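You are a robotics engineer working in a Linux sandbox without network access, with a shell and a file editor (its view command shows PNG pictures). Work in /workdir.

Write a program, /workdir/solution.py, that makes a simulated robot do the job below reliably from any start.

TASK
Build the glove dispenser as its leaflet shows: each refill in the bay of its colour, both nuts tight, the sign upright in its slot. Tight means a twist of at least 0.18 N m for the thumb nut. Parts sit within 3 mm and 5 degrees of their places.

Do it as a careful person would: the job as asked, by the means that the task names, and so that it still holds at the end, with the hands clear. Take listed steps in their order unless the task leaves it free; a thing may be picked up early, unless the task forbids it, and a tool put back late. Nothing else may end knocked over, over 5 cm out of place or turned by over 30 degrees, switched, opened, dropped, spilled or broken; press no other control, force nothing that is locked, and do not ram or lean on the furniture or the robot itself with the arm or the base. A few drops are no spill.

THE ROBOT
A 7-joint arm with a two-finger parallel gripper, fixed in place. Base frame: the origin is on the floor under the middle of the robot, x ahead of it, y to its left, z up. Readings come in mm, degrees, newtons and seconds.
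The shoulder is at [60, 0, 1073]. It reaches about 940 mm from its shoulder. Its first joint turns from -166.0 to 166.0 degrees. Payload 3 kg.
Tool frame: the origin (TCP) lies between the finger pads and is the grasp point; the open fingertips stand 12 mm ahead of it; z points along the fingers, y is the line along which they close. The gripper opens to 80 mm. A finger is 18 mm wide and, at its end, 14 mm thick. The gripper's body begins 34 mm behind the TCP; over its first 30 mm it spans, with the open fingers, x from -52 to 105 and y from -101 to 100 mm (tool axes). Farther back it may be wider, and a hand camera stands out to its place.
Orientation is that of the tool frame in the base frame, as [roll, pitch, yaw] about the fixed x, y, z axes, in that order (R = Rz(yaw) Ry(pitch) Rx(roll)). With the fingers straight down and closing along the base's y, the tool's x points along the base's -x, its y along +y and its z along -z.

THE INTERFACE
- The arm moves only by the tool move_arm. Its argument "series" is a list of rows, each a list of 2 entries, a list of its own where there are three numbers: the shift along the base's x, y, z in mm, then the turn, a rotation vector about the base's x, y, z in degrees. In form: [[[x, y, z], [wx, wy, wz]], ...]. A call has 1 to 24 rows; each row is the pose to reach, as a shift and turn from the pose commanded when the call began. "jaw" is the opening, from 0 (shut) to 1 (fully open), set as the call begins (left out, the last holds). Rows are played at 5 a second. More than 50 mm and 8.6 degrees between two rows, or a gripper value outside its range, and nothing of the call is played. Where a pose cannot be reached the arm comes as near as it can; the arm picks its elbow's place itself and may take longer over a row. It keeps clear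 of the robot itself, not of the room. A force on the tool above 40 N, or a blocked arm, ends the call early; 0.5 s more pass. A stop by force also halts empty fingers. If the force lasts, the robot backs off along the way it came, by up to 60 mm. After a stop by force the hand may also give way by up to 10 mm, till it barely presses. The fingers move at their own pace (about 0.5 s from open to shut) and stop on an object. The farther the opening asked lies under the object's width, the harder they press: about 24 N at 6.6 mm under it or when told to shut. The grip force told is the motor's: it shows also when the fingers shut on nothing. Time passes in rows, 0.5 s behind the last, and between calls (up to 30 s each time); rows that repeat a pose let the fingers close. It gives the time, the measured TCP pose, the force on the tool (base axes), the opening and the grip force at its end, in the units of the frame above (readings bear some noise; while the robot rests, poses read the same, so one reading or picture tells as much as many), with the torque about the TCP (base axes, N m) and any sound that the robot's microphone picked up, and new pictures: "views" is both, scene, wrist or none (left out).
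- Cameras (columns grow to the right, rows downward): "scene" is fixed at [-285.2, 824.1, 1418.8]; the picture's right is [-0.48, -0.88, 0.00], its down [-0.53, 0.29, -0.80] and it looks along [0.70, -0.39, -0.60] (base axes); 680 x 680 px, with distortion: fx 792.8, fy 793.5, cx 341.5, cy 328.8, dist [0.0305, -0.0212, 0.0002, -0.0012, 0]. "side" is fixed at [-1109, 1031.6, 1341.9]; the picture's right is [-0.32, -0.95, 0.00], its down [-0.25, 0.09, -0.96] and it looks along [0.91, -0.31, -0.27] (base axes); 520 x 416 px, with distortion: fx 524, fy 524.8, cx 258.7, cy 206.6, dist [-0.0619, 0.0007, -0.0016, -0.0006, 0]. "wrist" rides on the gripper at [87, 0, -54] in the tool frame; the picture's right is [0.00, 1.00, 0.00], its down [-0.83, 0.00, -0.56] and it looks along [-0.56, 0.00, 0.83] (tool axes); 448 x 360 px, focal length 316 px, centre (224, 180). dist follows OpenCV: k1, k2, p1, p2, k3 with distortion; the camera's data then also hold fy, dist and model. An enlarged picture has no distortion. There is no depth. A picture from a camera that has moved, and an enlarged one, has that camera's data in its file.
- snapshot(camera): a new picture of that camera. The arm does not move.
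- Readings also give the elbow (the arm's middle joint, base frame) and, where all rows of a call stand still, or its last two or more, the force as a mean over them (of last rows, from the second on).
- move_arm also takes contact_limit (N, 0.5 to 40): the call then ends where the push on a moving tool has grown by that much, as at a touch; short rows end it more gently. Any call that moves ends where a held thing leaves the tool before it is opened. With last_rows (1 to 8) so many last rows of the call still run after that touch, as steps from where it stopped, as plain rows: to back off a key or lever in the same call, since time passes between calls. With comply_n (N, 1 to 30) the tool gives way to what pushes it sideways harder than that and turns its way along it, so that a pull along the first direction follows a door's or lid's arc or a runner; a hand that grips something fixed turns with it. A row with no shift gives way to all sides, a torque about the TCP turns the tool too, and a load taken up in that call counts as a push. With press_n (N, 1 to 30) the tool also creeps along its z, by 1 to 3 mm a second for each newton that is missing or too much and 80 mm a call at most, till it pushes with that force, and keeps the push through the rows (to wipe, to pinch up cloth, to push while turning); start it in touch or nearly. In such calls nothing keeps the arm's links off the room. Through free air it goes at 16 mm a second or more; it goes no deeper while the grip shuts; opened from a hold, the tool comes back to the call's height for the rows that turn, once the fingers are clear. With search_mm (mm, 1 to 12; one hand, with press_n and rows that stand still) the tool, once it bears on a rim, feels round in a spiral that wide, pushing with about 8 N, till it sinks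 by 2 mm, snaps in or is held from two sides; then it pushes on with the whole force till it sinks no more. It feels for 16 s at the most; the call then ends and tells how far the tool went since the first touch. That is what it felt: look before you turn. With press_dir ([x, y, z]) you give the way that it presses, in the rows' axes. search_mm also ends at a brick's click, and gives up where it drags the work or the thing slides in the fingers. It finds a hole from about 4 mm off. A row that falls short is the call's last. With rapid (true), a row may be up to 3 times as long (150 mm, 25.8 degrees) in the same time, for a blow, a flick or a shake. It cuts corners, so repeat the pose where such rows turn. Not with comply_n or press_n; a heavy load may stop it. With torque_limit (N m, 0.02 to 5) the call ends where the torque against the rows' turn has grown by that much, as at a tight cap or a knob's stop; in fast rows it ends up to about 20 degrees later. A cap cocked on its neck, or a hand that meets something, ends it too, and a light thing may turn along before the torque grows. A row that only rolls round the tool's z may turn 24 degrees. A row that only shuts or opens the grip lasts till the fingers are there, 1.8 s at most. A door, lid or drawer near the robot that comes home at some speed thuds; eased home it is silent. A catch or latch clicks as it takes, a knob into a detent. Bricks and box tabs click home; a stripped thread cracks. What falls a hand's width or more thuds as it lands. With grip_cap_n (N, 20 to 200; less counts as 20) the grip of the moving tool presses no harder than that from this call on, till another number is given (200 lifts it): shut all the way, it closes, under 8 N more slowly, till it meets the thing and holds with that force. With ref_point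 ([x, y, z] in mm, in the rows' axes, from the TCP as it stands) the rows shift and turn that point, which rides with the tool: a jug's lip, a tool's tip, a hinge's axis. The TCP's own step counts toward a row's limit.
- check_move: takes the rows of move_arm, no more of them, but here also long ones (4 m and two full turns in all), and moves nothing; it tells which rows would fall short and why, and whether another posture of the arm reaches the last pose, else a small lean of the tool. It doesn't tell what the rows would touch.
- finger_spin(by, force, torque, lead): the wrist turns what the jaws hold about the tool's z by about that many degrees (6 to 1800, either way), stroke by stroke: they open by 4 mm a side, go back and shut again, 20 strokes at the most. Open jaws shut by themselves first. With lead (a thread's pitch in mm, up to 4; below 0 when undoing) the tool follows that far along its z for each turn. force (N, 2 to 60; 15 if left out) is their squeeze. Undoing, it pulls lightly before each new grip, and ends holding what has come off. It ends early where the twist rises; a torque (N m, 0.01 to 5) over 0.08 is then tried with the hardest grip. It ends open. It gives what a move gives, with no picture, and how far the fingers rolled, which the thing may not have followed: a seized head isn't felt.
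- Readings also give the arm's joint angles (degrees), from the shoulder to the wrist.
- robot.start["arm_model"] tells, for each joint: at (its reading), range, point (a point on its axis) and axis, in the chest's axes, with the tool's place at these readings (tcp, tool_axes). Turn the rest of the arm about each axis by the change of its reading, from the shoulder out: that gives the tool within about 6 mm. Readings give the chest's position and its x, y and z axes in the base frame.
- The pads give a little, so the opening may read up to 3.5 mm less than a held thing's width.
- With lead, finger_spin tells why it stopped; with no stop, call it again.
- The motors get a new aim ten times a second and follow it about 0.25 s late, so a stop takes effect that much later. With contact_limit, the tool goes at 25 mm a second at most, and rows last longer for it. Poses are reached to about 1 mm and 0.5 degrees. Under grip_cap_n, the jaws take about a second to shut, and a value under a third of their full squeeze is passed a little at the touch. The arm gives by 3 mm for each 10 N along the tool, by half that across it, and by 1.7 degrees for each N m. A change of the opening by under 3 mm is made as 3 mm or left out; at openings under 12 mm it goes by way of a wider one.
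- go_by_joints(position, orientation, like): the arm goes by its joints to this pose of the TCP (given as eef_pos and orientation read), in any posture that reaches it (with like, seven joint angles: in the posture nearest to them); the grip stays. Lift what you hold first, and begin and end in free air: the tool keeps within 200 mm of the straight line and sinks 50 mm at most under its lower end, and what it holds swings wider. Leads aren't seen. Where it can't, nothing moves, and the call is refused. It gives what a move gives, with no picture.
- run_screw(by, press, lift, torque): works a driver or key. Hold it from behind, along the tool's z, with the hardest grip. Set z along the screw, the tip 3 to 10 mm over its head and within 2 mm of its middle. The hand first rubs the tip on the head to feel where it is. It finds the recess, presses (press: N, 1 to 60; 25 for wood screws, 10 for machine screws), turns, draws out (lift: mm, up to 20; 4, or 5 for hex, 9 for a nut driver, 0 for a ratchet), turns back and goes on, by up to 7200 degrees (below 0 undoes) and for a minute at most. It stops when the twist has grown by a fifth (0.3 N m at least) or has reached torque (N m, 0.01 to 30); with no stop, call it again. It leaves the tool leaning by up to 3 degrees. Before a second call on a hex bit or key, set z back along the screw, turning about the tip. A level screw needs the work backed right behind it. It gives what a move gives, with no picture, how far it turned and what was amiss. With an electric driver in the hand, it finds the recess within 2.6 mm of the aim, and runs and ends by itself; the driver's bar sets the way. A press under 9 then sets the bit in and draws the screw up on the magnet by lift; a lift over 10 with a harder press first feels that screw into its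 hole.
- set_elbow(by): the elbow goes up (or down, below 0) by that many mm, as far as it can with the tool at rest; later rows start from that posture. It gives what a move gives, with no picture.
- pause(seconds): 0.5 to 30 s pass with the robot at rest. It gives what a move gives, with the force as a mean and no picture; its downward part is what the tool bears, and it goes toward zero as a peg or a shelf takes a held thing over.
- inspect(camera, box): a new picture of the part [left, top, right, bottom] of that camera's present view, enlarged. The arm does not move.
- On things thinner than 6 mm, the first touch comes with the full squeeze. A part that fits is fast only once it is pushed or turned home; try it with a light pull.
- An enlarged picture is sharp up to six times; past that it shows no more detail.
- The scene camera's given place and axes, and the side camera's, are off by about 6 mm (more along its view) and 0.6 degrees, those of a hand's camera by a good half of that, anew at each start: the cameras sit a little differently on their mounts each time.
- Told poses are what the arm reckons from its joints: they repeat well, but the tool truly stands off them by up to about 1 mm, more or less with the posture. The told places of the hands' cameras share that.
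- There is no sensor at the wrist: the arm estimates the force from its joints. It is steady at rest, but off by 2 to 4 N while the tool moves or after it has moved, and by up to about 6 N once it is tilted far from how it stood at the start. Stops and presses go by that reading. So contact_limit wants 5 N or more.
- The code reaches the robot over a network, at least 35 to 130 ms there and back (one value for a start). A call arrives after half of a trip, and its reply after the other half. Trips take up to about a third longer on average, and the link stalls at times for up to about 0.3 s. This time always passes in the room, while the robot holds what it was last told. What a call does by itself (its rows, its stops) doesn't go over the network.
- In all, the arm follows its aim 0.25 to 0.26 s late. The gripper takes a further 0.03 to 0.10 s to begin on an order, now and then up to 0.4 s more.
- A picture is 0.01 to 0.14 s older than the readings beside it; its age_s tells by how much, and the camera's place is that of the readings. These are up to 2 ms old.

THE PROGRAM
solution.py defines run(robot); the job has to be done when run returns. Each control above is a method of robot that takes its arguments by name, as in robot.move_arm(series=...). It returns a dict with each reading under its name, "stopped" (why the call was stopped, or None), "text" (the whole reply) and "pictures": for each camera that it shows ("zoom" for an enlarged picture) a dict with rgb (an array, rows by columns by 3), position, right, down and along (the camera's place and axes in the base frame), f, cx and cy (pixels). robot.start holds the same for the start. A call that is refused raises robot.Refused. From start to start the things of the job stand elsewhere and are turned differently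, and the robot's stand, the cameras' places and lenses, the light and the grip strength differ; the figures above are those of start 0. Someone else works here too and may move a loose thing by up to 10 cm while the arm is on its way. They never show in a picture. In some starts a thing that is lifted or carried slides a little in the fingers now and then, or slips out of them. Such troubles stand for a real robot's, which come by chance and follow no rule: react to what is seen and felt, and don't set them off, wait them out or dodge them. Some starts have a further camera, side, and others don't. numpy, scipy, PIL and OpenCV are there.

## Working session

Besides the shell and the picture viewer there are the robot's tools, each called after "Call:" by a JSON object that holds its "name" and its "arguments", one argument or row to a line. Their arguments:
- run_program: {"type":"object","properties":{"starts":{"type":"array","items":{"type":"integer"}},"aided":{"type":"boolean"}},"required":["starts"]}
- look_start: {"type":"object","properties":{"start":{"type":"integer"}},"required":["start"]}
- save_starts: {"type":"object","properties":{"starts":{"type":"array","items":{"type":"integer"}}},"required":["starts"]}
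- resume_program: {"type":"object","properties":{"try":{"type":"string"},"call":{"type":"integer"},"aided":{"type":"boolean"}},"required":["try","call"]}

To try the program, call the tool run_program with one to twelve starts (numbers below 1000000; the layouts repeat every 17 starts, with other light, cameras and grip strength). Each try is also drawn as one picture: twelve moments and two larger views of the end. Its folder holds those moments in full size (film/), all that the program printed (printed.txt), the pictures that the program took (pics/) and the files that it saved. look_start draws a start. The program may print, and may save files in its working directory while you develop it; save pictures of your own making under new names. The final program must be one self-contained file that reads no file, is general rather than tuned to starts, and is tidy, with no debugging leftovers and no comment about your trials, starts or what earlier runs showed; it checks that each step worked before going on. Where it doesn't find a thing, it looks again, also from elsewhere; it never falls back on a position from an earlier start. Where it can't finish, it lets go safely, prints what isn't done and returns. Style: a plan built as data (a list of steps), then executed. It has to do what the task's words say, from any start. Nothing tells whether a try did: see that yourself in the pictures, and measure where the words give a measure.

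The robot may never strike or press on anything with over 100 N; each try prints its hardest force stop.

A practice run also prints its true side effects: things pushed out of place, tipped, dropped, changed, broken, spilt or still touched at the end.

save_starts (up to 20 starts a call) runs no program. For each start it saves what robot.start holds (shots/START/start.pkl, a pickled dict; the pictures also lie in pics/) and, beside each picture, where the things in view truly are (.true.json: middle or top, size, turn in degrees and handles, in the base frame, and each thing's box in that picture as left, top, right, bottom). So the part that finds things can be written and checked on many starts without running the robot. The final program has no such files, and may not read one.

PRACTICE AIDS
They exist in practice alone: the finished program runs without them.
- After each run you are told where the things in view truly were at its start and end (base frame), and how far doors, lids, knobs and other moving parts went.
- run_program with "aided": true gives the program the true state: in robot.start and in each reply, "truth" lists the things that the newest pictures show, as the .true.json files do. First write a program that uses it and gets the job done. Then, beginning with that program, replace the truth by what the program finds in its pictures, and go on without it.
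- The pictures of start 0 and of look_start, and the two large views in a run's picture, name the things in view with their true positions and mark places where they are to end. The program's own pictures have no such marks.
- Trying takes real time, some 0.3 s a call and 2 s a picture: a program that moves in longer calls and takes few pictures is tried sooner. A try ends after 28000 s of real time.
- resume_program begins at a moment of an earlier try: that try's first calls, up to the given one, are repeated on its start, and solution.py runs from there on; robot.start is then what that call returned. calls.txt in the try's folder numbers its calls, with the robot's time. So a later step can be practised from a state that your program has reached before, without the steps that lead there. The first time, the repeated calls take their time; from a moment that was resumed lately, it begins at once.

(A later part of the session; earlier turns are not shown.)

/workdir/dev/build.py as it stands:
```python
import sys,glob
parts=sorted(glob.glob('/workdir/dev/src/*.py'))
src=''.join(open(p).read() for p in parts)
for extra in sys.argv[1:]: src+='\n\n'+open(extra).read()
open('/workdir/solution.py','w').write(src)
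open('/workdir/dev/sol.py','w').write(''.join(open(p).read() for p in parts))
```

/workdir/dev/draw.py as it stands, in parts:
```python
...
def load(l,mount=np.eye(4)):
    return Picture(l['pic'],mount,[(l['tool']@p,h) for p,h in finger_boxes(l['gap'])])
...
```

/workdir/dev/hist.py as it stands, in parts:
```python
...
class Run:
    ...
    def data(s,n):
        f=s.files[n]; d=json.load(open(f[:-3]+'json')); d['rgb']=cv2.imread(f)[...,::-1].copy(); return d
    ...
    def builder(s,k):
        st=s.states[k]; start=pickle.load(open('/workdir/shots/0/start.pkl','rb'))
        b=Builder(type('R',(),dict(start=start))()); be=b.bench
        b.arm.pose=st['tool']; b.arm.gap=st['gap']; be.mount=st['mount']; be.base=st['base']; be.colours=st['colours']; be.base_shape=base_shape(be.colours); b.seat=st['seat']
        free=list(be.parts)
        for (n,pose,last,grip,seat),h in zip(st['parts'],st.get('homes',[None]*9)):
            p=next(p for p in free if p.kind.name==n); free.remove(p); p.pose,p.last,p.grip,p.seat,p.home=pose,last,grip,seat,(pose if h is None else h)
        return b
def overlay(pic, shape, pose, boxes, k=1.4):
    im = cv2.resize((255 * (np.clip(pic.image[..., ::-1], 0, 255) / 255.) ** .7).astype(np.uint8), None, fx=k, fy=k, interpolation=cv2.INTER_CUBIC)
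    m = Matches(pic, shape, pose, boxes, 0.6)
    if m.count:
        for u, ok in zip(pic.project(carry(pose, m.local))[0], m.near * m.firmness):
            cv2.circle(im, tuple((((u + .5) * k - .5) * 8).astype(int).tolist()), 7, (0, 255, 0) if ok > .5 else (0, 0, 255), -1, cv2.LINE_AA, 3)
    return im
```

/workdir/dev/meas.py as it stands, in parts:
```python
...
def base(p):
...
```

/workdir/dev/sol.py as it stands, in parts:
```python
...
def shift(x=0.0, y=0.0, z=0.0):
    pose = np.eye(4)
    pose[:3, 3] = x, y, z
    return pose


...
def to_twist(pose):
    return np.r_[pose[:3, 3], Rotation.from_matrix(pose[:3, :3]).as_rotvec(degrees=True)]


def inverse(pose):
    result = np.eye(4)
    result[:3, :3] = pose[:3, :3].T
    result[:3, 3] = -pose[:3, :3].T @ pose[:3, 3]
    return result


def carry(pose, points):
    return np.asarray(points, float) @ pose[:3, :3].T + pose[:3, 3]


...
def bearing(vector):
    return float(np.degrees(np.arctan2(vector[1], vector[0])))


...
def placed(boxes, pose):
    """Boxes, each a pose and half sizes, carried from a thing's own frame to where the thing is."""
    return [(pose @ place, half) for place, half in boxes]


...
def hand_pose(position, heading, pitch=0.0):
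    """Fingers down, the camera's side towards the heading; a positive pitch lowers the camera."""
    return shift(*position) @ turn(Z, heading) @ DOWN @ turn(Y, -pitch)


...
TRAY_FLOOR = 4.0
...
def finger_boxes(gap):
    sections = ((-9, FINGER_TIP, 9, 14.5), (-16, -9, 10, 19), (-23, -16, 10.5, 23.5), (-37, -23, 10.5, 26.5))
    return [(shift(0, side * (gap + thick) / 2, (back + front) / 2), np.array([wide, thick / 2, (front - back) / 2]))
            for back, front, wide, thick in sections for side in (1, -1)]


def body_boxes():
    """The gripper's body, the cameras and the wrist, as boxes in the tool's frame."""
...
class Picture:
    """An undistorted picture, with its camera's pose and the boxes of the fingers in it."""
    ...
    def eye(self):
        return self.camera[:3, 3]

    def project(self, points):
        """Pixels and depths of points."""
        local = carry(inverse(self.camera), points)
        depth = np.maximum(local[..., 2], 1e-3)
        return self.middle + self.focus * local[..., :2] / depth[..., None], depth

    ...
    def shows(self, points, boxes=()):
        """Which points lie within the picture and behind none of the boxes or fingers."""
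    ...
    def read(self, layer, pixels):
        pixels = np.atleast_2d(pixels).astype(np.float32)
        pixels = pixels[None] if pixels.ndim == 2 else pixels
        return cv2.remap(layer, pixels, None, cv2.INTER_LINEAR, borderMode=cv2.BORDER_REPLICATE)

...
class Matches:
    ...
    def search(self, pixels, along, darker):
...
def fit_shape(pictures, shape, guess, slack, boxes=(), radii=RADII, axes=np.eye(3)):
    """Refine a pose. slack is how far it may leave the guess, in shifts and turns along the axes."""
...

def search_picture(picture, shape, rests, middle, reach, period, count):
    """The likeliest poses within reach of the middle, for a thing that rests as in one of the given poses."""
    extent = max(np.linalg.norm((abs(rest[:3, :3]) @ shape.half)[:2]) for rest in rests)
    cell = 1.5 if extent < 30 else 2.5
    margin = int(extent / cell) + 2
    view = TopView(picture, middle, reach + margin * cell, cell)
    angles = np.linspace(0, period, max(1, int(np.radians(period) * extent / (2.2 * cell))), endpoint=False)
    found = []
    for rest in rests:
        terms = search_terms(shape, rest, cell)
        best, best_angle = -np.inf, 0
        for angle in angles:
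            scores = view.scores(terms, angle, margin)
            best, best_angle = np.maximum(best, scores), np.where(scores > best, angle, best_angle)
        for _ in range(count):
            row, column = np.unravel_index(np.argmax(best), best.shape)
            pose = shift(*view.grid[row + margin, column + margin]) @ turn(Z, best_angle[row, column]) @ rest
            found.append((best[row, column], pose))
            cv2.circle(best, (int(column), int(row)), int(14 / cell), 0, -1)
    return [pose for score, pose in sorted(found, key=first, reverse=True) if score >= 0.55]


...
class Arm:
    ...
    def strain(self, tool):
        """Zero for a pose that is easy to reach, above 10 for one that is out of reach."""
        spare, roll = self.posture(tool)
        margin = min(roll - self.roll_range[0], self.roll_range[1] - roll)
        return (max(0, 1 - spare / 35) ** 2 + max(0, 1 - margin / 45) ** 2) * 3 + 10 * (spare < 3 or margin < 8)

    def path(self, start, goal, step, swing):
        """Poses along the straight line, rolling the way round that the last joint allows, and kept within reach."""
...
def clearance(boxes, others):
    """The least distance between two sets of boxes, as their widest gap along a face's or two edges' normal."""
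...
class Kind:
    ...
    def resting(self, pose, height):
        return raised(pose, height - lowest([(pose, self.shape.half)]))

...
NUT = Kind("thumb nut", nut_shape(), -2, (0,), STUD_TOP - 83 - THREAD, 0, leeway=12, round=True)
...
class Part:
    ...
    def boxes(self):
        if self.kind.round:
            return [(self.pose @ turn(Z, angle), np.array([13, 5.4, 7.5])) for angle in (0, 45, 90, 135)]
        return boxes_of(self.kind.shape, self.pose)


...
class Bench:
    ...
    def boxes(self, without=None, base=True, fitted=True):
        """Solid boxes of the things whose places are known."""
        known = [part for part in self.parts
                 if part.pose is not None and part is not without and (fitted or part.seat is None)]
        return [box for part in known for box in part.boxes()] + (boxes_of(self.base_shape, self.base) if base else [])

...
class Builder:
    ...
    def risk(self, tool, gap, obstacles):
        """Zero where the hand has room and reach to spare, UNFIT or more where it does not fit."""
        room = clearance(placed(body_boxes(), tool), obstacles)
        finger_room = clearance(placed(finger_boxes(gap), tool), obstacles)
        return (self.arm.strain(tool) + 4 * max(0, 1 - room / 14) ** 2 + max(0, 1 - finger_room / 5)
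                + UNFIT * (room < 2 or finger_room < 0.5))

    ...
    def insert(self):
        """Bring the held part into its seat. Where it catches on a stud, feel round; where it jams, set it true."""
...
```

```bash
cd /workdir && python dev/build.py >/dev/null; cat > /tmp/n1.py <<'E'
import sys; sys.path.insert(0,'/workdir/dev')
from hist import *
r=Run('037_start89'); k=max(r.states); b=r.builder(k); be=b.bench
print([(p.kind.name,None if p.pose is None else p.pose[:3,3],p.seat is not None) for p in be.parts])
nut=[p for p in be.parts if p.kind is NUT and p.seat is None][0]; nut.pose=shift(627.5,288.4,731.5)
print(be.sign.pose); print('nut in sign frame',carry(inverse(be.sign.pose),nut.pose[:3,3]))
print('base',be.base[:3,3],bearing(be.base[:3,0]))
obs=be.boxes(without=nut)
for h in range(0,360,10):
    t=hand_pose(carry(nut.pose,Z*9.5),h)
    print(h, [round(clearance(placed(body_boxes(),t),obs),1), round(clearance(placed(finger_boxes(34),t),obs),1), round(b.arm.strain(t),1)], [round(b.risk(hand_pose(carry(nut.pose,Z*(9.5+abs(p)/6)),h,p),34,obs),1) for p in (-40,-30,-20,-10,0,10,20,30,40)])
E
python /tmp/n1.py; ls runs/037_start89/film
```

```text
[('sign', array([717.79, 299.94, 791.89]), False), ('blue refill', array([514.34, 560.79, 767.76]), True), ('green refill', array([470.41, 519.92, 767.83]), True), ('orange refill', array([426.74, 479.15, 767.91]), True), ('cheek', array([389.75, 446.35, 768.46]), True), ('cheek', array([550.01, 594.09, 768.2 ]), True), ('keeper bar', array([499.04, 487.68, 809.98]), True), ('thumb nut', None, False), ('thumb nut', array([579.48, 561.62, 822.35]), True)]
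[[ -0.58  -0.82  -0.   717.79]
 [  0.82  -0.58  -0.   299.94]
 [  0.    -0.01   1.   791.89]
 [  0.     0.     0.     1.  ]]
nut in sign frame [ 42.57  80.76 -59.98]
base [469.68 519.74 731.83] -137.3141630193648
0 [-15.4, 17.4, np.int64(0)] [np.float64(18.0), np.float64(26.9), np.float64(37.0), np.float64(39.5), np.float64(27.6), np.float64(36.2), np.float64(57.7), np.float64(104.3), np.float64(161.2)]
10 [-18.1, 11.8, np.int64(0)] [np.float64(13.0), np.float64(17.2), np.float64(22.2), np.float64(27.0), np.float64(31.0), np.float64(38.4), np.float64(69.8), np.float64(119.5), np.float64(178.5)]
20 [-11.5, 5.4, np.float64(0.1)] [np.float64(0.2), np.float64(1.2), np.float64(2.5), np.float64(13.9), np.float64(23.3), np.float64(43.8), np.float64(85.0), np.float64(137.1), np.float64(197.5)]
30 [-12.3, -1.3, np.float64(0.5)] [np.float64(0.8), np.float64(1.3), np.float64(14.0), np.float64(19.0), np.float64(25.9), np.float64(56.7), np.float64(101.4), np.float64(151.4), np.float64(158.3)]
40 [-19.7, -2.6, np.float64(1.3)] [np.float64(13.7), np.float64(26.3), np.float64(20.8), np.float64(27.6), np.float64(35.9), np.float64(72.0), np.float64(121.3), np.float64(127.7), np.float64(127.2)]
50 [-27.5, -2.9, np.float64(12.3)] [np.float64(30.1), np.float64(34.4), np.float64(40.5), np.float64(48.7), np.float64(59.0), np.float64(101.1), np.float64(125.1), np.float64(119.5), np.float64(114.7)]
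60 [-35.1, -3.3, np.float64(13.6)] [np.float64(34.3), np.float64(43.1), np.float64(52.5), np.float64(62.5), np.float64(74.4), np.float64(122.0), np.float64(121.9), np.float64(113.2), np.float64(105.1)]
70 [-42.3, -1.1, np.float64(15.2)] [np.float64(30.8), np.float64(51.3), np.float64(63.8), np.float64(77.1), np.float64(91.1), np.float64(112.9), np.float64(102.0), np.float64(91.8), np.float64(82.6)]
80 [-46.6, 2.3, np.float64(14.2)] [np.float64(39.3), np.float64(51.1), np.float64(74.4), np.float64(89.2), np.float64(99.6), np.float64(88.9), np.float64(78.7), np.float64(69.0), np.float64(60.2)]
90 [-35.3, 6.9, np.float64(12.7)] [np.float64(47.7), np.float64(60.3), np.float64(74.9), np.float64(100.9), np.float64(72.4), np.float64(63.0), np.float64(54.0), np.float64(45.9), np.float64(39.0)]
100 [-21.8, 12.6, np.float64(1.6)] [np.float64(55.0), np.float64(68.7), np.float64(84.3), np.float64(71.1), np.float64(37.8), np.float64(40.5), np.float64(34.1), np.float64(29.1), np.float64(15.6)]
110 [-9.5, 19.1, np.float64(0.8)] [np.float64(60.7), np.float64(75.2), np.float64(82.2), np.float64(43.4), np.float64(22.1), np.float64(16.6), np.float64(4.5), np.float64(2.0), np.float64(12.3)]
120 [-9.1, 26.2, np.float64(0.2)] [np.float64(64.1), np.float64(80.1), np.float64(50.7), np.float64(34.0), np.float64(21.1), np.float64(18.3), np.float64(2.8), np.float64(1.2), np.float64(1.5)]
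130 [-12.1, 30.0, np.float64(0.0)] [np.float64(85.4), np.float64(74.2), np.float64(36.6), np.float64(35.1), np.float64(23.9), np.float64(16.6), np.float64(1.7), np.float64(0.6), np.float64(0.9)]
140 [-12.4, 30.0, np.int64(0)] [np.float64(118.9), np.float64(74.8), np.float64(41.1), np.float64(36.4), np.float64(24.2), np.float64(16.7), np.float64(1.5), np.float64(0.2), np.float64(0.5)]
150 [-13.9, 28.7, np.int64(0)] [np.float64(123.6), np.float64(78.0), np.float64(47.3), np.float64(43.6), np.float64(25.9), np.float64(17.8), np.float64(2.0), np.float64(0.0), np.float64(0.1)]
160 [-13.2, 26.0, np.int64(0)] [np.float64(132.1), np.float64(83.7), np.float64(46.3), np.float64(40.5), np.float64(25.1), np.float64(18.5), np.float64(13.2), np.float64(0.1), np.float64(0.0)]
170 [-9.7, 22.2, np.int64(0)] [np.float64(145.3), np.float64(92.1), np.float64(53.2), np.float64(37.4), np.float64(21.5), np.float64(16.5), np.float64(2.5), np.float64(0.2), np.int64(0)]
180 [-10.4, 17.4, np.int64(0)] [np.float64(161.2), np.float64(104.3), np.float64(57.7), np.float64(37.4), np.float64(22.2), np.float64(13.9), np.float64(1.4), np.float64(0.1), np.int64(0)]
190 [-16.1, 11.8, np.int64(0)] [np.float64(178.5), np.float64(119.5), np.float64(69.8), np.float64(37.4), np.float64(28.5), np.float64(2.8), np.float64(0.4), np.float64(0.0), np.int64(0)]
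200 [-16.1, 5.4, np.int64(0)] [np.float64(197.4), np.float64(137.0), np.float64(84.8), np.float64(43.6), np.float64(28.5), np.float64(16.7), np.float64(0.7), np.int64(0), np.int64(0)]
210 [-16.1, -1.3, np.int64(0)] [np.float64(157.7), np.float64(150.9), np.float64(100.9), np.float64(56.2), np.float64(29.8), np.float64(23.3), np.float64(13.4), np.float64(0.6), np.int64(0)]
220 [-19.7, -2.6, np.int64(0)] [np.float64(126.1), np.float64(126.6), np.float64(120.2), np.float64(70.8), np.float64(34.7), np.float64(26.3), np.float64(19.2), np.float64(14.2), np.float64(0.8)]
230 [-27.5, -2.9, np.int64(0)] [np.float64(112.7), np.float64(117.5), np.float64(123.2), np.float64(89.0), np.float64(46.7), np.float64(36.1), np.float64(27.4), np.float64(20.4), np.float64(14.8)]
240 [-35.1, -3.3, np.int64(0)] [np.float64(92.1), np.float64(100.2), np.float64(108.8), np.float64(108.7), np.float64(60.9), np.float64(48.4), np.float64(37.6), np.float64(28.4), np.float64(21.2)]
250 [-42.3, -1.1, np.int64(0)] [np.float64(68.4), np.float64(77.6), np.float64(87.6), np.float64(98.3), np.float64(75.9), np.float64(62.0), np.float64(49.7), np.float64(38.4), np.float64(29.1)]
260 [-46.6, 2.3, np.int64(0)] [np.float64(44.7), np.float64(53.6), np.float64(63.6), np.float64(74.1), np.float64(85.4), np.float64(75.7), np.float64(61.8), np.float64(49.4), np.float64(38.4)]
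270 [-35.3, 6.9, np.int64(0)] [np.float64(24.8), np.float64(31.9), np.float64(40.3), np.float64(49.7), np.float64(59.7), np.float64(88.8), np.float64(73.4), np.float64(59.4), np.float64(47.2)]
280 [-21.8, 12.6, np.int64(0)] [np.float64(2.5), np.float64(16.2), np.float64(21.6), np.float64(28.4), np.float64(36.2), np.float64(69.9), np.float64(83.6), np.float64(68.3), np.float64(54.8)]
290 [-11.3, 19.1, np.int64(0)] [np.float64(13.7), np.float64(13.7), np.float64(13.3), np.float64(14.1), np.float64(23.0), np.float64(42.9), np.float64(81.9), np.float64(75.1), np.float64(60.7)]
300 [-5.9, 26.2, np.int64(0)] [np.float64(18.4), np.float64(18.4), np.float64(16.4), np.float64(13.6), np.float64(18.1), np.float64(33.9), np.float64(50.7), np.float64(80.1), np.float64(64.1)]
310 [-6.6, 30.0, np.int64(0)] [np.float64(25.6), np.float64(25.6), np.float64(18.7), np.float64(18.7), np.float64(18.7), np.float64(35.1), np.float64(37.9), np.float64(74.2), np.float64(85.4)]
320 [-14.4, 30.0, np.int64(0)] [np.float64(31.9), np.float64(35.7), np.float64(23.8), np.float64(26.6), np.float64(26.5), np.float64(35.8), np.float64(44.3), np.float64(74.8), np.float64(118.9)]
330 [-22.0, 28.7, np.int64(0)] [np.float64(33.0), np.float64(47.9), np.float64(26.4), np.float64(36.6), np.float64(36.5), np.float64(37.5), np.float64(52.6), np.float64(78.0), np.float64(123.6)]
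340 [-29.2, 26.0, np.int64(0)] [np.float64(29.2), np.float64(48.4), np.float64(33.7), np.float64(32.5), np.float64(48.2), np.float64(39.4), np.float64(46.3), np.float64(83.7), np.float64(132.1)]
350 [-21.8, 22.2, np.int64(0)] [np.float64(23.9), np.float64(38.0), np.float64(43.6), np.float64(26.9), np.float64(36.1), np.float64(45.0), np.float64(53.2), np.float64(92.1), np.float64(145.3)]
00_0s.png
01_35s.png
02_85s.png
03_129s.png
04_185s.png
05_291s.png
06_407s.png
07_633s.png
08_749s.png
09_877s.png
10_1080s.png
11_1200s.png
```

View /workdir/runs/037_start89/film.png

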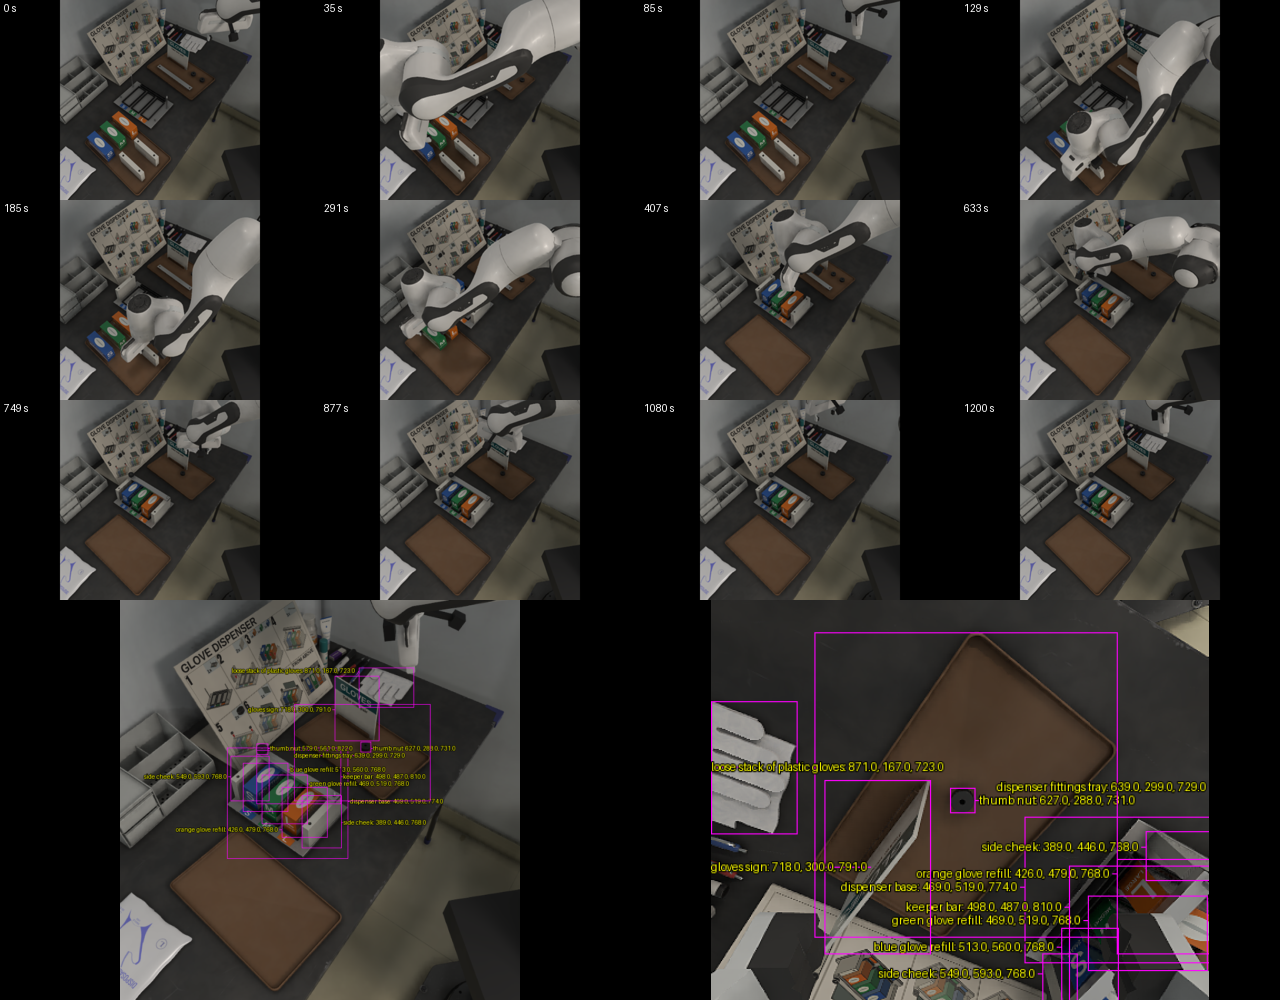

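```bash
cd /workdir && for d in runs/0[23]*_start*; do n=$(grep -c "is not where it was" $d/printed.txt); if [ $n -gt 0 ]; then echo "$(basename $d): $(grep "is not where it was" $d/printed.txt | sed 's/.*the \(.*\) is not.*/\1/' | uniq -c | tr -s ' \n' ' ')"; fi; done; ls -d runs/0[23]*_start* | wc -l
```

```text
022_start2:  4 base 
022_start4:  2 base 
022_start8:  6 thumb nut 
025_start18:  1 orange refill 
025_start22:  1 blue refill 
026_start26:  1 thumb nut 
026_start27:  1 green refill 
027_start1:  7 green refill 
027_start2:  1 orange refill 1 thumb nut 
027_start3:  9 thumb nut 
027_start6:  2 base 
028_start43:  1 thumb nut 
031_start50:  1 base 
031_start51:  1 green refill 
031_start53:  1 thumb nut 
031_start56:  1 orange refill 
032_start51:  1 thumb nut 
032_start59:  1 blue refill 
032_start62:  1 blue refill 
032_start63:  1 green refill 
035_start0:  8 green refill 
035_start1:  1 green refill 
035_start2:  8 orange refill 
035_start3:  1 cheek 6 blue refill 
035_start8:  3 base 
036_start69:  1 blue refill 
036_start74:  1 thumb nut 
037_start89:  1 thumb nut 
138
```

View /workdir/runs/037_start87/film.png

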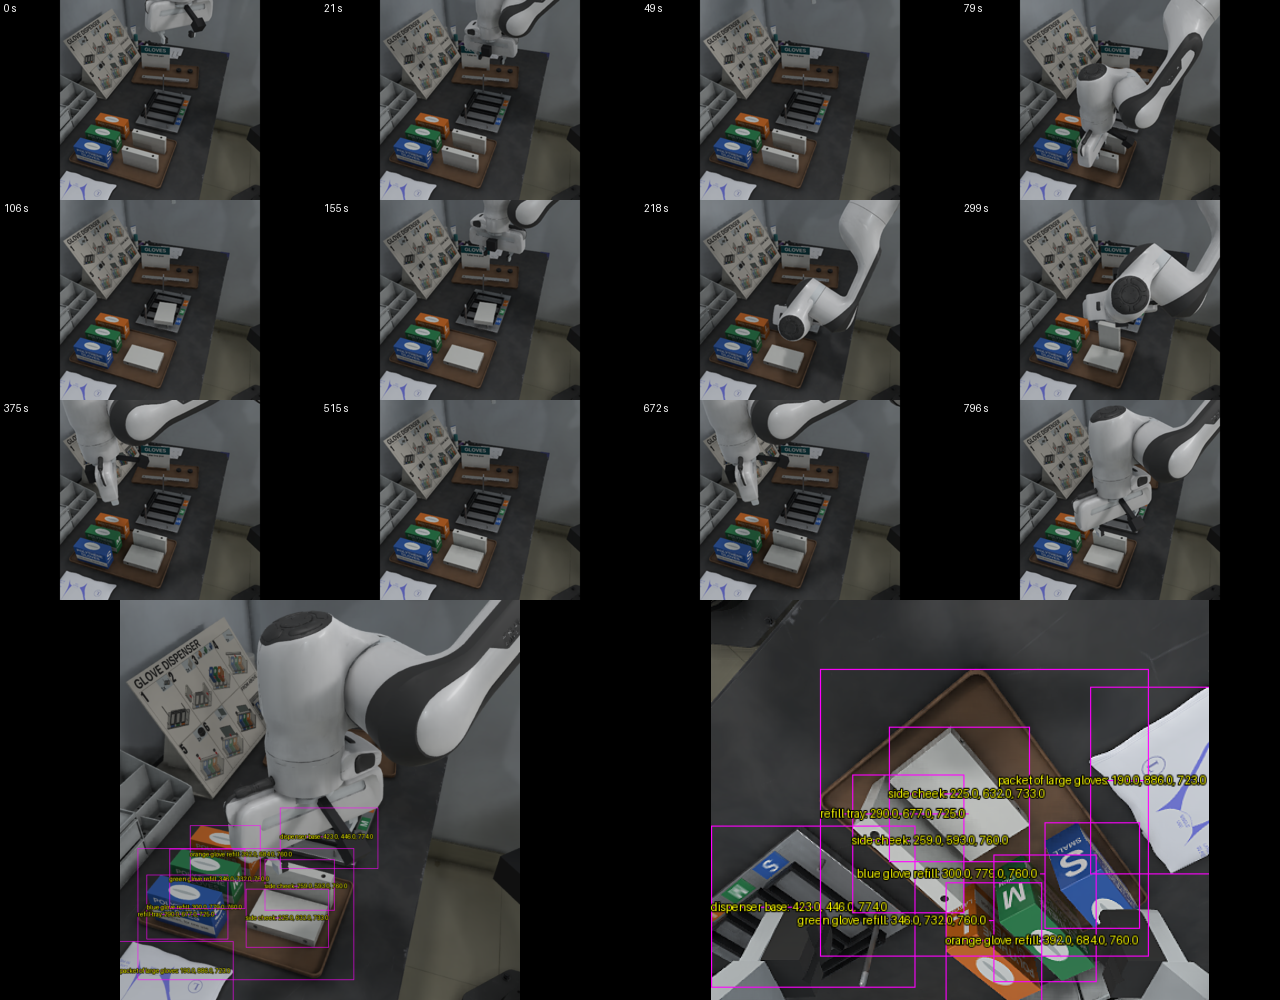

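```bash
cd /workdir && cat > /tmp/mv2.py <<'E'
import sys; sys.path.insert(0,'/workdir/dev')
from hist import *
import os
for d in sorted(glob.glob('/workdir/runs/0[23]*_start*')):
    name=os.path.basename(d)
    if name[:3] in('022','027','035','029','030','033','034'): continue
    log=open(d+'/printed.txt').read().splitlines()
    idx=[i for i,l in enumerate(log) if 'is not where it was' in l and 'base' not in l]
    if not idx: continue
    P=[(i,eval(l[7:])) for i,l in enumerate(log) if l.startswith(' PARTS')]
    before=[p for i,p in P if i<idx[0]][-1]; after=[p for i,p in P if i>idx[0]]
    if not after: print(name,'none'); continue
    st=pickle.load(open(d+'/states.pkl','rb')); s0=st[min(st)]
    sign=[p[1] for p in s0['parts'] if p[0]=='sign'][0]
    for n,pos in after[0]:
        if pos is None: continue
        old=min((np.array(q) for m,q in before if m==n and q is not None),key=lambda q:np.linalg.norm(q-pos))
        if np.linalg.norm(old-pos)>8: print(name,n,old,np.array(pos),'moved',round(np.linalg.norm(old-pos)), 'sign frame' if 'nut' in n else '',*( (carry(inverse(sign),old),carry(inverse(sign),pos)) if 'nut' in n else ()))
r=Run('037_start87'); s0=r.states[0]
ref=[p[1] for p in s0['parts'] if p[0]=='green refill'][0]; sign=s0['parts'][0][1]
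for p in s0['parts']: print(p[0], to_twist(inverse(ref if 'refill' in p[0] or p[0]=='cheek' else sign)@p[1]))
E
python /tmp/mv2.py
```

```text
025_start18 orange refill [143.7 735.3 758.4] [117.7 778.2 758.4] moved 50 Traceback (most recent call last):
  File "/tmp/mv2.py", line 18, in <module>
    if np.linalg.norm(old-pos)>8: print(name,n,old,np.array(pos),'moved',round(np.linalg.norm(old-pos)), 'sign frame' if 'nut' in n else '',*( (carry(inverse(sign),old),carry(inverse(sign),pos)) if 'nut' in n else ()))
                                                                                                                                                      ~~~~~~~^^^^^^
  File "/workdir/dev/sol.py", line 59, in inverse
    result[:3, :3] = pose[:3, :3].T
                     ~~~~^^^^^^^^
TypeError: 'NoneType' object is not subscriptable
```

```bash
cd /workdir && sed -i "s/s0=st\[min(st)\]/s0=next(s for s in st.values() if all(p[1] is not None for p in s['parts']))/; s/s0=r.states\[0\]/s0=next(s for s in r.states.values() if all(p[1] is not None for p in s['parts']))/" /tmp/mv2.py && python /tmp/mv2.py
```

```text
025_start18 orange refill [143.7 735.3 758.4] [117.7 778.2 758.4] moved 50 
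025_start18 thumb nut [400.7 955.1 730. ] [424.1 933.4 730.8] moved 32 sign frame [ 462.74 -206.47  -59.3 ] [ 431.14 -210.95  -58.55]
025_start22 blue refill [259.9 752.1 758.4] [255.9 722.7 758.1] moved 30 
026_start27 green refill [238.3 713.3 758.5] [170.  736.6 758. ] moved 72 
031_start51 sign [743.7 325.  790.2] [730.7 316.1 789.2] moved 16 
031_start51 green refill [325.9 731.9 759.3] [245.5 733.1 759.1] moved 80 
031_start53 thumb nut [660.7 237.8 732. ] [612.2 283.9 731.9] moved 67 sign frame [  4.97 137.32 -58.1 ] [ 71.32 128.66 -58.1 ]
031_start56 orange refill [351.8 656.3 759.5] [315.8 693.  759.4] moved 51 
032_start51 thumb nut [626.5 245.2 731.9] [582.4 300.9 731.8] moved 71 sign frame [  5.06 124.7  -59.04] [ 76.07 126.77 -59.32]
032_start59 blue refill [376.8 775.3 761. ] [333.2 707.9 760.4] moved 80 
032_start62 blue refill [103.  788.4 758.1] [ 96.7 758.1 758.6] moved 31 
032_start63 green refill [157.1 772.  758.8] [ 74.4 751.3 760.4] moved 85 
036_start69 blue refill [ 54.1 834.8 758.8] [  7.7 775.5 759.4] moved 75 
036_start74 thumb nut [649.6 234.6 732.1] [599.1 257.7 731.8] moved 56 sign frame [  6.08 128.71 -61.68] [ 57.01 150.84 -62.06]
037_start89 thumb nut [613.3 232.5 730.6] [627.7 288.2 731.8] moved 58 sign frame [  5.43 124.76 -60.66] [ 42.6   80.84 -59.45]
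sign [0. 0. 0. 0. 0. 0.]
blue refill [66.19  0.4   1.32 -0.01 -0.14 -0.13]
green refill [0. 0. 0. 0. 0. 0.]
orange refill [-66.15  -0.58   0.18   0.08  -0.18   0.15]
cheek [ 40.08 156.43   2.2    0.06  -0.21   0.11]
cheek [-40.18 156.52   2.16   0.05  -0.08  -0.1 ]
keeper bar [ 92.48  64.76 -61.78   0.2   -0.1   -0.01]
thumb nut [   4.42  185.16  -57.31    0.05    0.25 -144.  ]
thumb nut [   4.33  125.3   -57.31    0.05    0.31 -144.  ]
```

```bash
cd /workdir && grep -n -E "^>|^!|CONFIRM|PARTS|MOUNT" runs/037_start90/printed.txt | head -50 | cut -c1-330; grep -n -E "snapshot|inspect" runs/037_start90/calls.txt | head -70 | awk '{print $1}' | tr '\n' ' '
```

```text
2:> find_base
5:> calibrate
25: MOUNT [-0.14  3.71  4.01  0.22  0.01 -0.15] BASE [495.46 514.08 731.02] -124.26774018923356
26:> survey
31:> confirm sign
34: CONFIRM [768.03 316.19 791.2 ]
52:> confirm thumb nut
57: CONFIRM None
81:> confirm thumb nut
87: CONFIRM [667.8  241.8  730.95]
103:> confirm thumb nut
109: CONFIRM None
121:> confirm thumb nut
126: CONFIRM None
127:! survey: Trouble nowhere to be seen: thumb nut
128:> recover
131:> survey
135:> confirm sign
138: CONFIRM [767.66 316.12 791.31]
148:> spot_fallen thumb nut
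182:> confirm thumb nut
185: CONFIRM [667.68 242.05 730.69]
186:> confirm thumb nut
189: CONFIRM [620.75 204.07 730.66]
190: PARTS [('sign', [767.7, 316.1, 791.3]), ('blue refill', [262.8, 751.6, 759.4]), ('green refill', [308.7, 704.0, 759.9]), ('orange refill', [354.8, 656.9, 759.8]), ('cheek', [169.1, 624.7, 759.8]), ('cheek', [224.4, 566.9, 760.7]), ('keeper bar', [658.1, 347.4, 729.2]), ('thumb nut', [667.7, 242.1, 730.7]), ('thumb nut', [62
191:> fit left cheek
192:> survey
193: PARTS [('sign', [767.7, 316.1, 791.3]), ('blue refill', [262.8, 751.6, 759.4]), ('green refill', [308.7, 704.0, 759.9]), ('orange refill', [354.8, 656.9, 759.8]), ('cheek', [169.1, 624.7, 759.8]), ('cheek', [224.4, 566.9, 760.7]), ('keeper bar', [658.1, 347.4, 729.2]), ('thumb nut', [667.7, 242.1, 730.7]), ('thumb nut', [62
196:> surround cheek
214:> take cheek
217:> line_up
230:> insert
251:> let_go
256:> check_seat cheek
268:> fit right cheek
269:> survey
270: PARTS [('sign', [767.7, 316.1, 791.3]), ('blue refill', [262.8, 751.6, 759.4]), ('green refill', [308.7, 704.0, 759.9]), ('orange refill', [354.8, 656.9, 759.8]), ('cheek', [224.4, 566.9, 760.7]), ('keeper bar', [658.1, 347.4, 729.2]), ('thumb nut', [667.7, 242.1, 730.7]), ('thumb nut', [620.7, 204.1, 730.7])]
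272:> surround cheek
283:> take cheek
286:> line_up
298:> insert
311:> let_go
316:> check_seat cheek
327:> fit blue refill
328:> survey
329: PARTS [('sign', [767.7, 316.1, 791.3]), ('blue refill', [262.8, 751.6, 759.4]), ('green refill', [308.7, 704.0, 759.9]), ('orange refill', [354.8, 656.9, 759.8]), ('keeper bar', [658.1, 347.4, 729.2]), ('thumb nut', [667.7, 242.1, 730.7]), ('thumb nut', [620.7, 204.1, 730.7])]
331:> surround blue refill
343:> take blue refill
346:> line_up
358:> insert
2:2 6:6 9:9 12:12 16:16 19:19 21:21 22:22 23:23 26:26 29:29 32:32 35:35 39:39 43:43 47:47 51:51 55:55 58:58 61:61 65:65 69:69 73:73 76:76 79:79 83:83 86:86 89:89 93:93 97:97 100:100 104:104 107:107 111:111 114:114 118:118 121:121 125:125 128:128 132:132 136:136 140:140 143:143 146:146 149:149 155:155 158:158 162:162 166:166 170:170 173:173 176:176 179:179 183:183 187:187 190:190 193:193 197:197 200:200 204:204 207:207 210:210 213:213 217:217 220:220 235:235 236:236 240:240 241:241 267:267 
```

```bash
cd /workdir && cat > /tmp/n2.py <<'E'
import sys; sys.path.insert(0,'/workdir/dev')
from hist import *
r=Run('037_start90'); k=max(k for k,s in r.states.items() if s['who']=='see_loose' and sum(p[4] is not None for p in s['parts'])==0); b=r.builder(k); be=b.bench
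nuts=[p for p in be.parts if p.kind is NUT]; true=[n.pose for n in nuts]
for n in nuts: n.pose=None
tiles=[]
for n in sorted(r.files):
    if not 24<n<150: continue
    pic=Picture(r.data(n),be.mount); 
    px,d=pic.project(np.array([t[:3,3] for t in true]))
    vis=pic.shows(np.array([t[:3,3] for t in true]),be.boxes())
    if not vis.any(): continue
    floor=be.table+TRAY_FLOOR
    aim=pic.eye+pic.camera[:3,2]*(be.table-pic.eye[2])/pic.camera[2,2]
    gs=search_picture(pic,NUT.shape,[NUT.resting(np.eye(4),floor)],aim,300,1,40)
    out=[]
    for t,v in zip(true,vis):
        rank=[i for i,g in enumerate(gs) if np.linalg.norm(g[:2,3]-t[:2,3])<6]
        f=fit_shape([pic],NUT.shape,gs[rank[0]] if rank else t,(10,10,2,.5,.5,.01),be.boxes())
        out.append((bool(v),rank,round(f.support,2),round(f.colour,2)))
    print(n,px.round().tolist(),len(gs),out,'grain',round(pic.grain,2))
    tiles.append(overlay(pic,NUT.shape,true[0],[],1))
cv2.imwrite('v/n2.png',np.vstack([np.hstack(tiles[i:i+3]) for i in (0,3)]))
E
python /tmp/n2.py
```

```text
29 [[220.0, 121.0], [205.0, 72.0]] 40 [(True, [0], 0.54, 1.0), (True, [1], 0.43, 1.0)] grain 1.11
32 [[279.0, 82.0], [308.0, 37.0]] 40 [(True, [1], 0.51, 1.0), (True, [0], 0.46, 1.0)] grain 1.27
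43 [[220.0, 4.0], [201.0, -69.0]] 40 [(True, [35], 0.38, 1.0), (False, [], 0.0, 0.0)] grain 1.12
55 [[220.0, 227.0], [208.0, 189.0]] 40 [(True, [0], 0.89, 1.0), (True, [1], 0.64, 1.0)] grain 1.06
58 [[224.0, 179.0], [248.0, 137.0]] 40 [(True, [0], 0.69, 1.0), (True, [1], 0.52, 1.0)] grain 1.07
61 [[222.0, 178.0], [178.0, 156.0]] 40 [(True, [1], 0.59, 1.0), (True, [0], 0.53, 1.0)] grain 1.11
73 [[280.0, 158.0], [320.0, 131.0]] 40 [(True, [1], 0.6, 1.0), (True, [0], 0.53, 1.0)] grain 1.15
83 [[341.0, 60.0], [388.0, 4.0]] 40 [(True, [0], 0.56, 1.0), (True, [5], 0.54, 1.0)] grain 1.28
93 [[176.0, 195.0], [211.0, 170.0]] 40 [(True, [0], 0.81, 1.0), (True, [1], 0.59, 1.0)] grain 1.09
97 [[224.0, 180.0], [271.0, 186.0]] 40 [(True, [1], 0.61, 1.0), (True, [0], 0.62, 1.0)] grain 1.12
100 [[225.0, 176.0], [232.0, 129.0]] 40 [(True, [0], 0.8, 1.0), (True, [1], 0.48, 1.0)] grain 1.03
111 [[165.0, 164.0], [119.0, 161.0]] 40 [(True, [1], 0.61, 1.0), (True, [0], 0.68, 1.0)] grain 1.11
114 [[66.0, 319.0], [29.0, 304.0]] 40 [(True, [], 0.05, 1.0), (True, [], 0.11, 0.3)] grain 1.17
121 [[76.0, 88.0], [17.0, 64.0]] 40 [(True, [0], 0.78, 1.0), (True, [3], 0.82, 1.0)] grain 1.21
125 [[256.0, 208.0], [224.0, 177.0]] 40 [(True, [0], 0.9, 1.0), (True, [1], 0.51, 1.0)] grain 1.06
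128 [[270.0, 169.0], [222.0, 177.0]] 40 [(True, [1], 0.68, 1.0), (True, [0], 0.59, 1.0)] grain 1.11
140 [[271.0, 201.0], [227.0, 198.0]] 40 [(True, [1], 0.68, 1.0), (True, [0], 0.62, 1.0)] grain 1.11
143 [[155.0, 344.0], [121.0, 330.0]] 40 [(True, [1], 0.89, 1.0), (True, [0], 0.85, 1.0)] grain 1.17
146 [[254.0, 208.0], [222.0, 177.0]] 40 [(True, [0], 0.83, 1.0), (True, [1], 0.53, 1.0)] grain 1.05
149 [[271.0, 172.0], [223.0, 179.0]] 40 [(True, [0], 0.68, 1.0), (True, [1], 0.53, 1.0)] grain 1.12
```

View /workdir/v/n2.png

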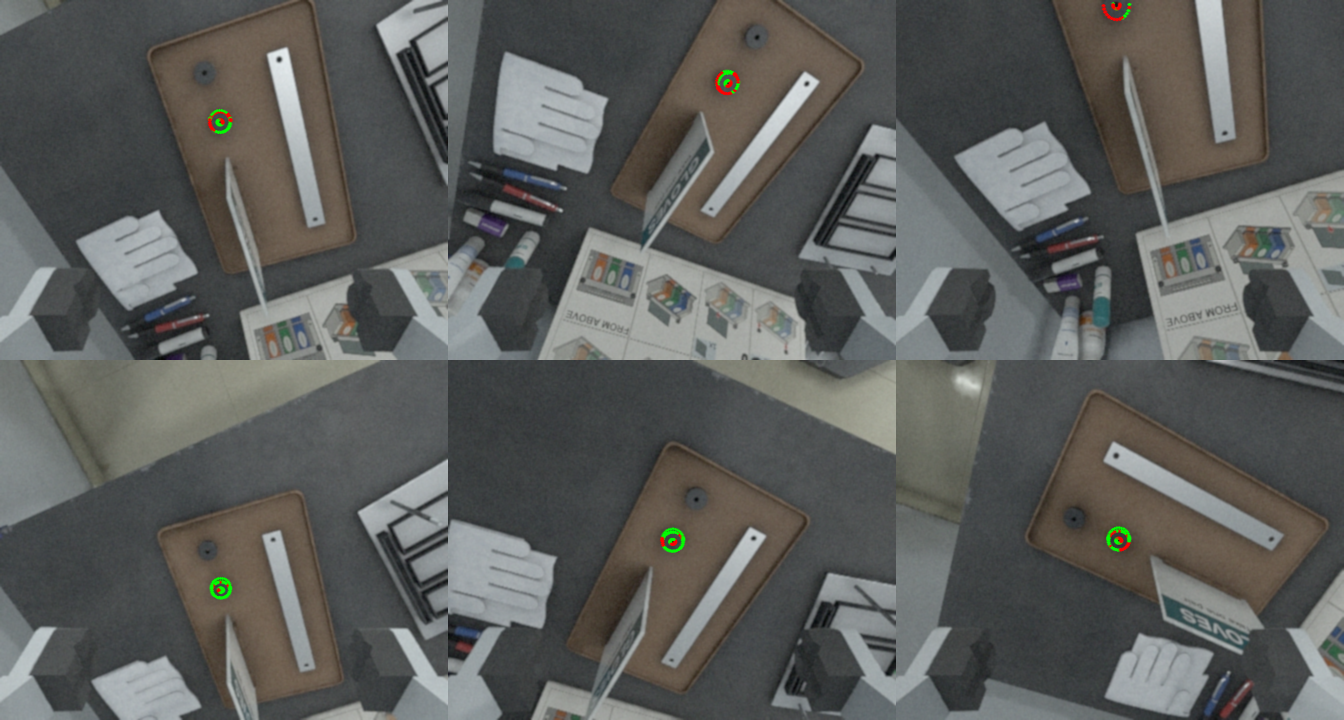

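```bash
cd /workdir && cat > /tmp/n3.py <<'E'
import sys; sys.path.insert(0,'/workdir/dev')
from hist import *
import os, inspect
src=inspect.getsource(search_picture).replace("return [pose for score, pose in","return [(score,pose) for score, pose in")
exec(src.replace("def search_picture","def sp2"))
rows=[]
names=sorted(os.path.basename(d) for p in sys.argv[2:] for d in glob.glob(f'/workdir/runs/{p}_start*'))
for name in names:
    r=Run(name)
    k=min(k for k,s in r.states.items() if s['who']=='see_loose' and all(p[1] is not None for p in s['parts'])); b=r.builder(k); be=b.bench
    nuts=[p for p in be.parts if p.kind is NUT]; true=np.array([n.pose[:3,3] for n in nuts])
    for n in nuts: n.pose=None
    last=r.states[k]['pics'][0][0]
    first_=next(int(re.search(r'#(\d+)',l)[1]) for l in r.log[r.log.index('> survey'):] if l.startswith('  #'))
    for n in [n for n in sorted(r.files) if first_<n<last][:9]:
        pic=Picture(r.data(n),be.mount,placed(finger_boxes(80),Picture(r.data(n)).told@inverse(be.lens)))
        floor=be.table+TRAY_FLOOR
        aim=pic.eye+pic.camera[:3,2]*(be.table-pic.eye[2])/pic.camera[2,2]
        for i,(sc,g) in enumerate(sp2(pic,NUT.shape,[NUT.resting(np.eye(4),floor)],aim,300,1,6)):
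            f=fit_shape([pic],NUT.shape,g,(10,10,2,.5,.5,.01),be.boxes())
            ok=f.seen>0.6 and clearance(Part(NUT,f.pose).boxes(),be.boxes())>-3
            if ok: rows.append((name,n,i,np.linalg.norm(true[:,:2]-f.pose[:2,3],axis=1).min(),sc,f.support,f.colour,*f.pose[:3,3]))
pickle.dump(rows,open(sys.argv[1],'wb'))
E
(python /tmp/n3.py /tmp/a.pkl 031 036 & python /tmp/n3.py /tmp/b.pkl 032 037; wait) 2>&1 | tail
cat > /tmp/n4.py <<'E'
import pickle,numpy as np
import matplotlib
E
python - <<'E'
import pickle,numpy as np,cv2
rows=pickle.load(open('/tmp/a.pkl','rb'))+pickle.load(open('/tmp/b.pkl','rb'))
im=np.full((700,900,3),255,np.uint8)
for r in rows:
    if r[6]<0.75: continue
    cv2.circle(im,(int((r[4]-.5)/1.2*900),int(690-r[5]*680)),2,(0,160,0) if r[3]<7 else (0,0,255),-1)
for x in np.arange(.6,1.7,.1): cv2.putText(im,f'{x:.1f}',(int((x-.5)/1.2*900),695),0,.4,(0,0,0))
for y in np.arange(.1,1.01,.1): cv2.putText(im,f'{y:.1f}',(0,int(690-y*680)),0,.4,(0,0,0))
cv2.imwrite('/workdir/v/n3.png',im); print(len(rows))
E
```

```text
1000
```

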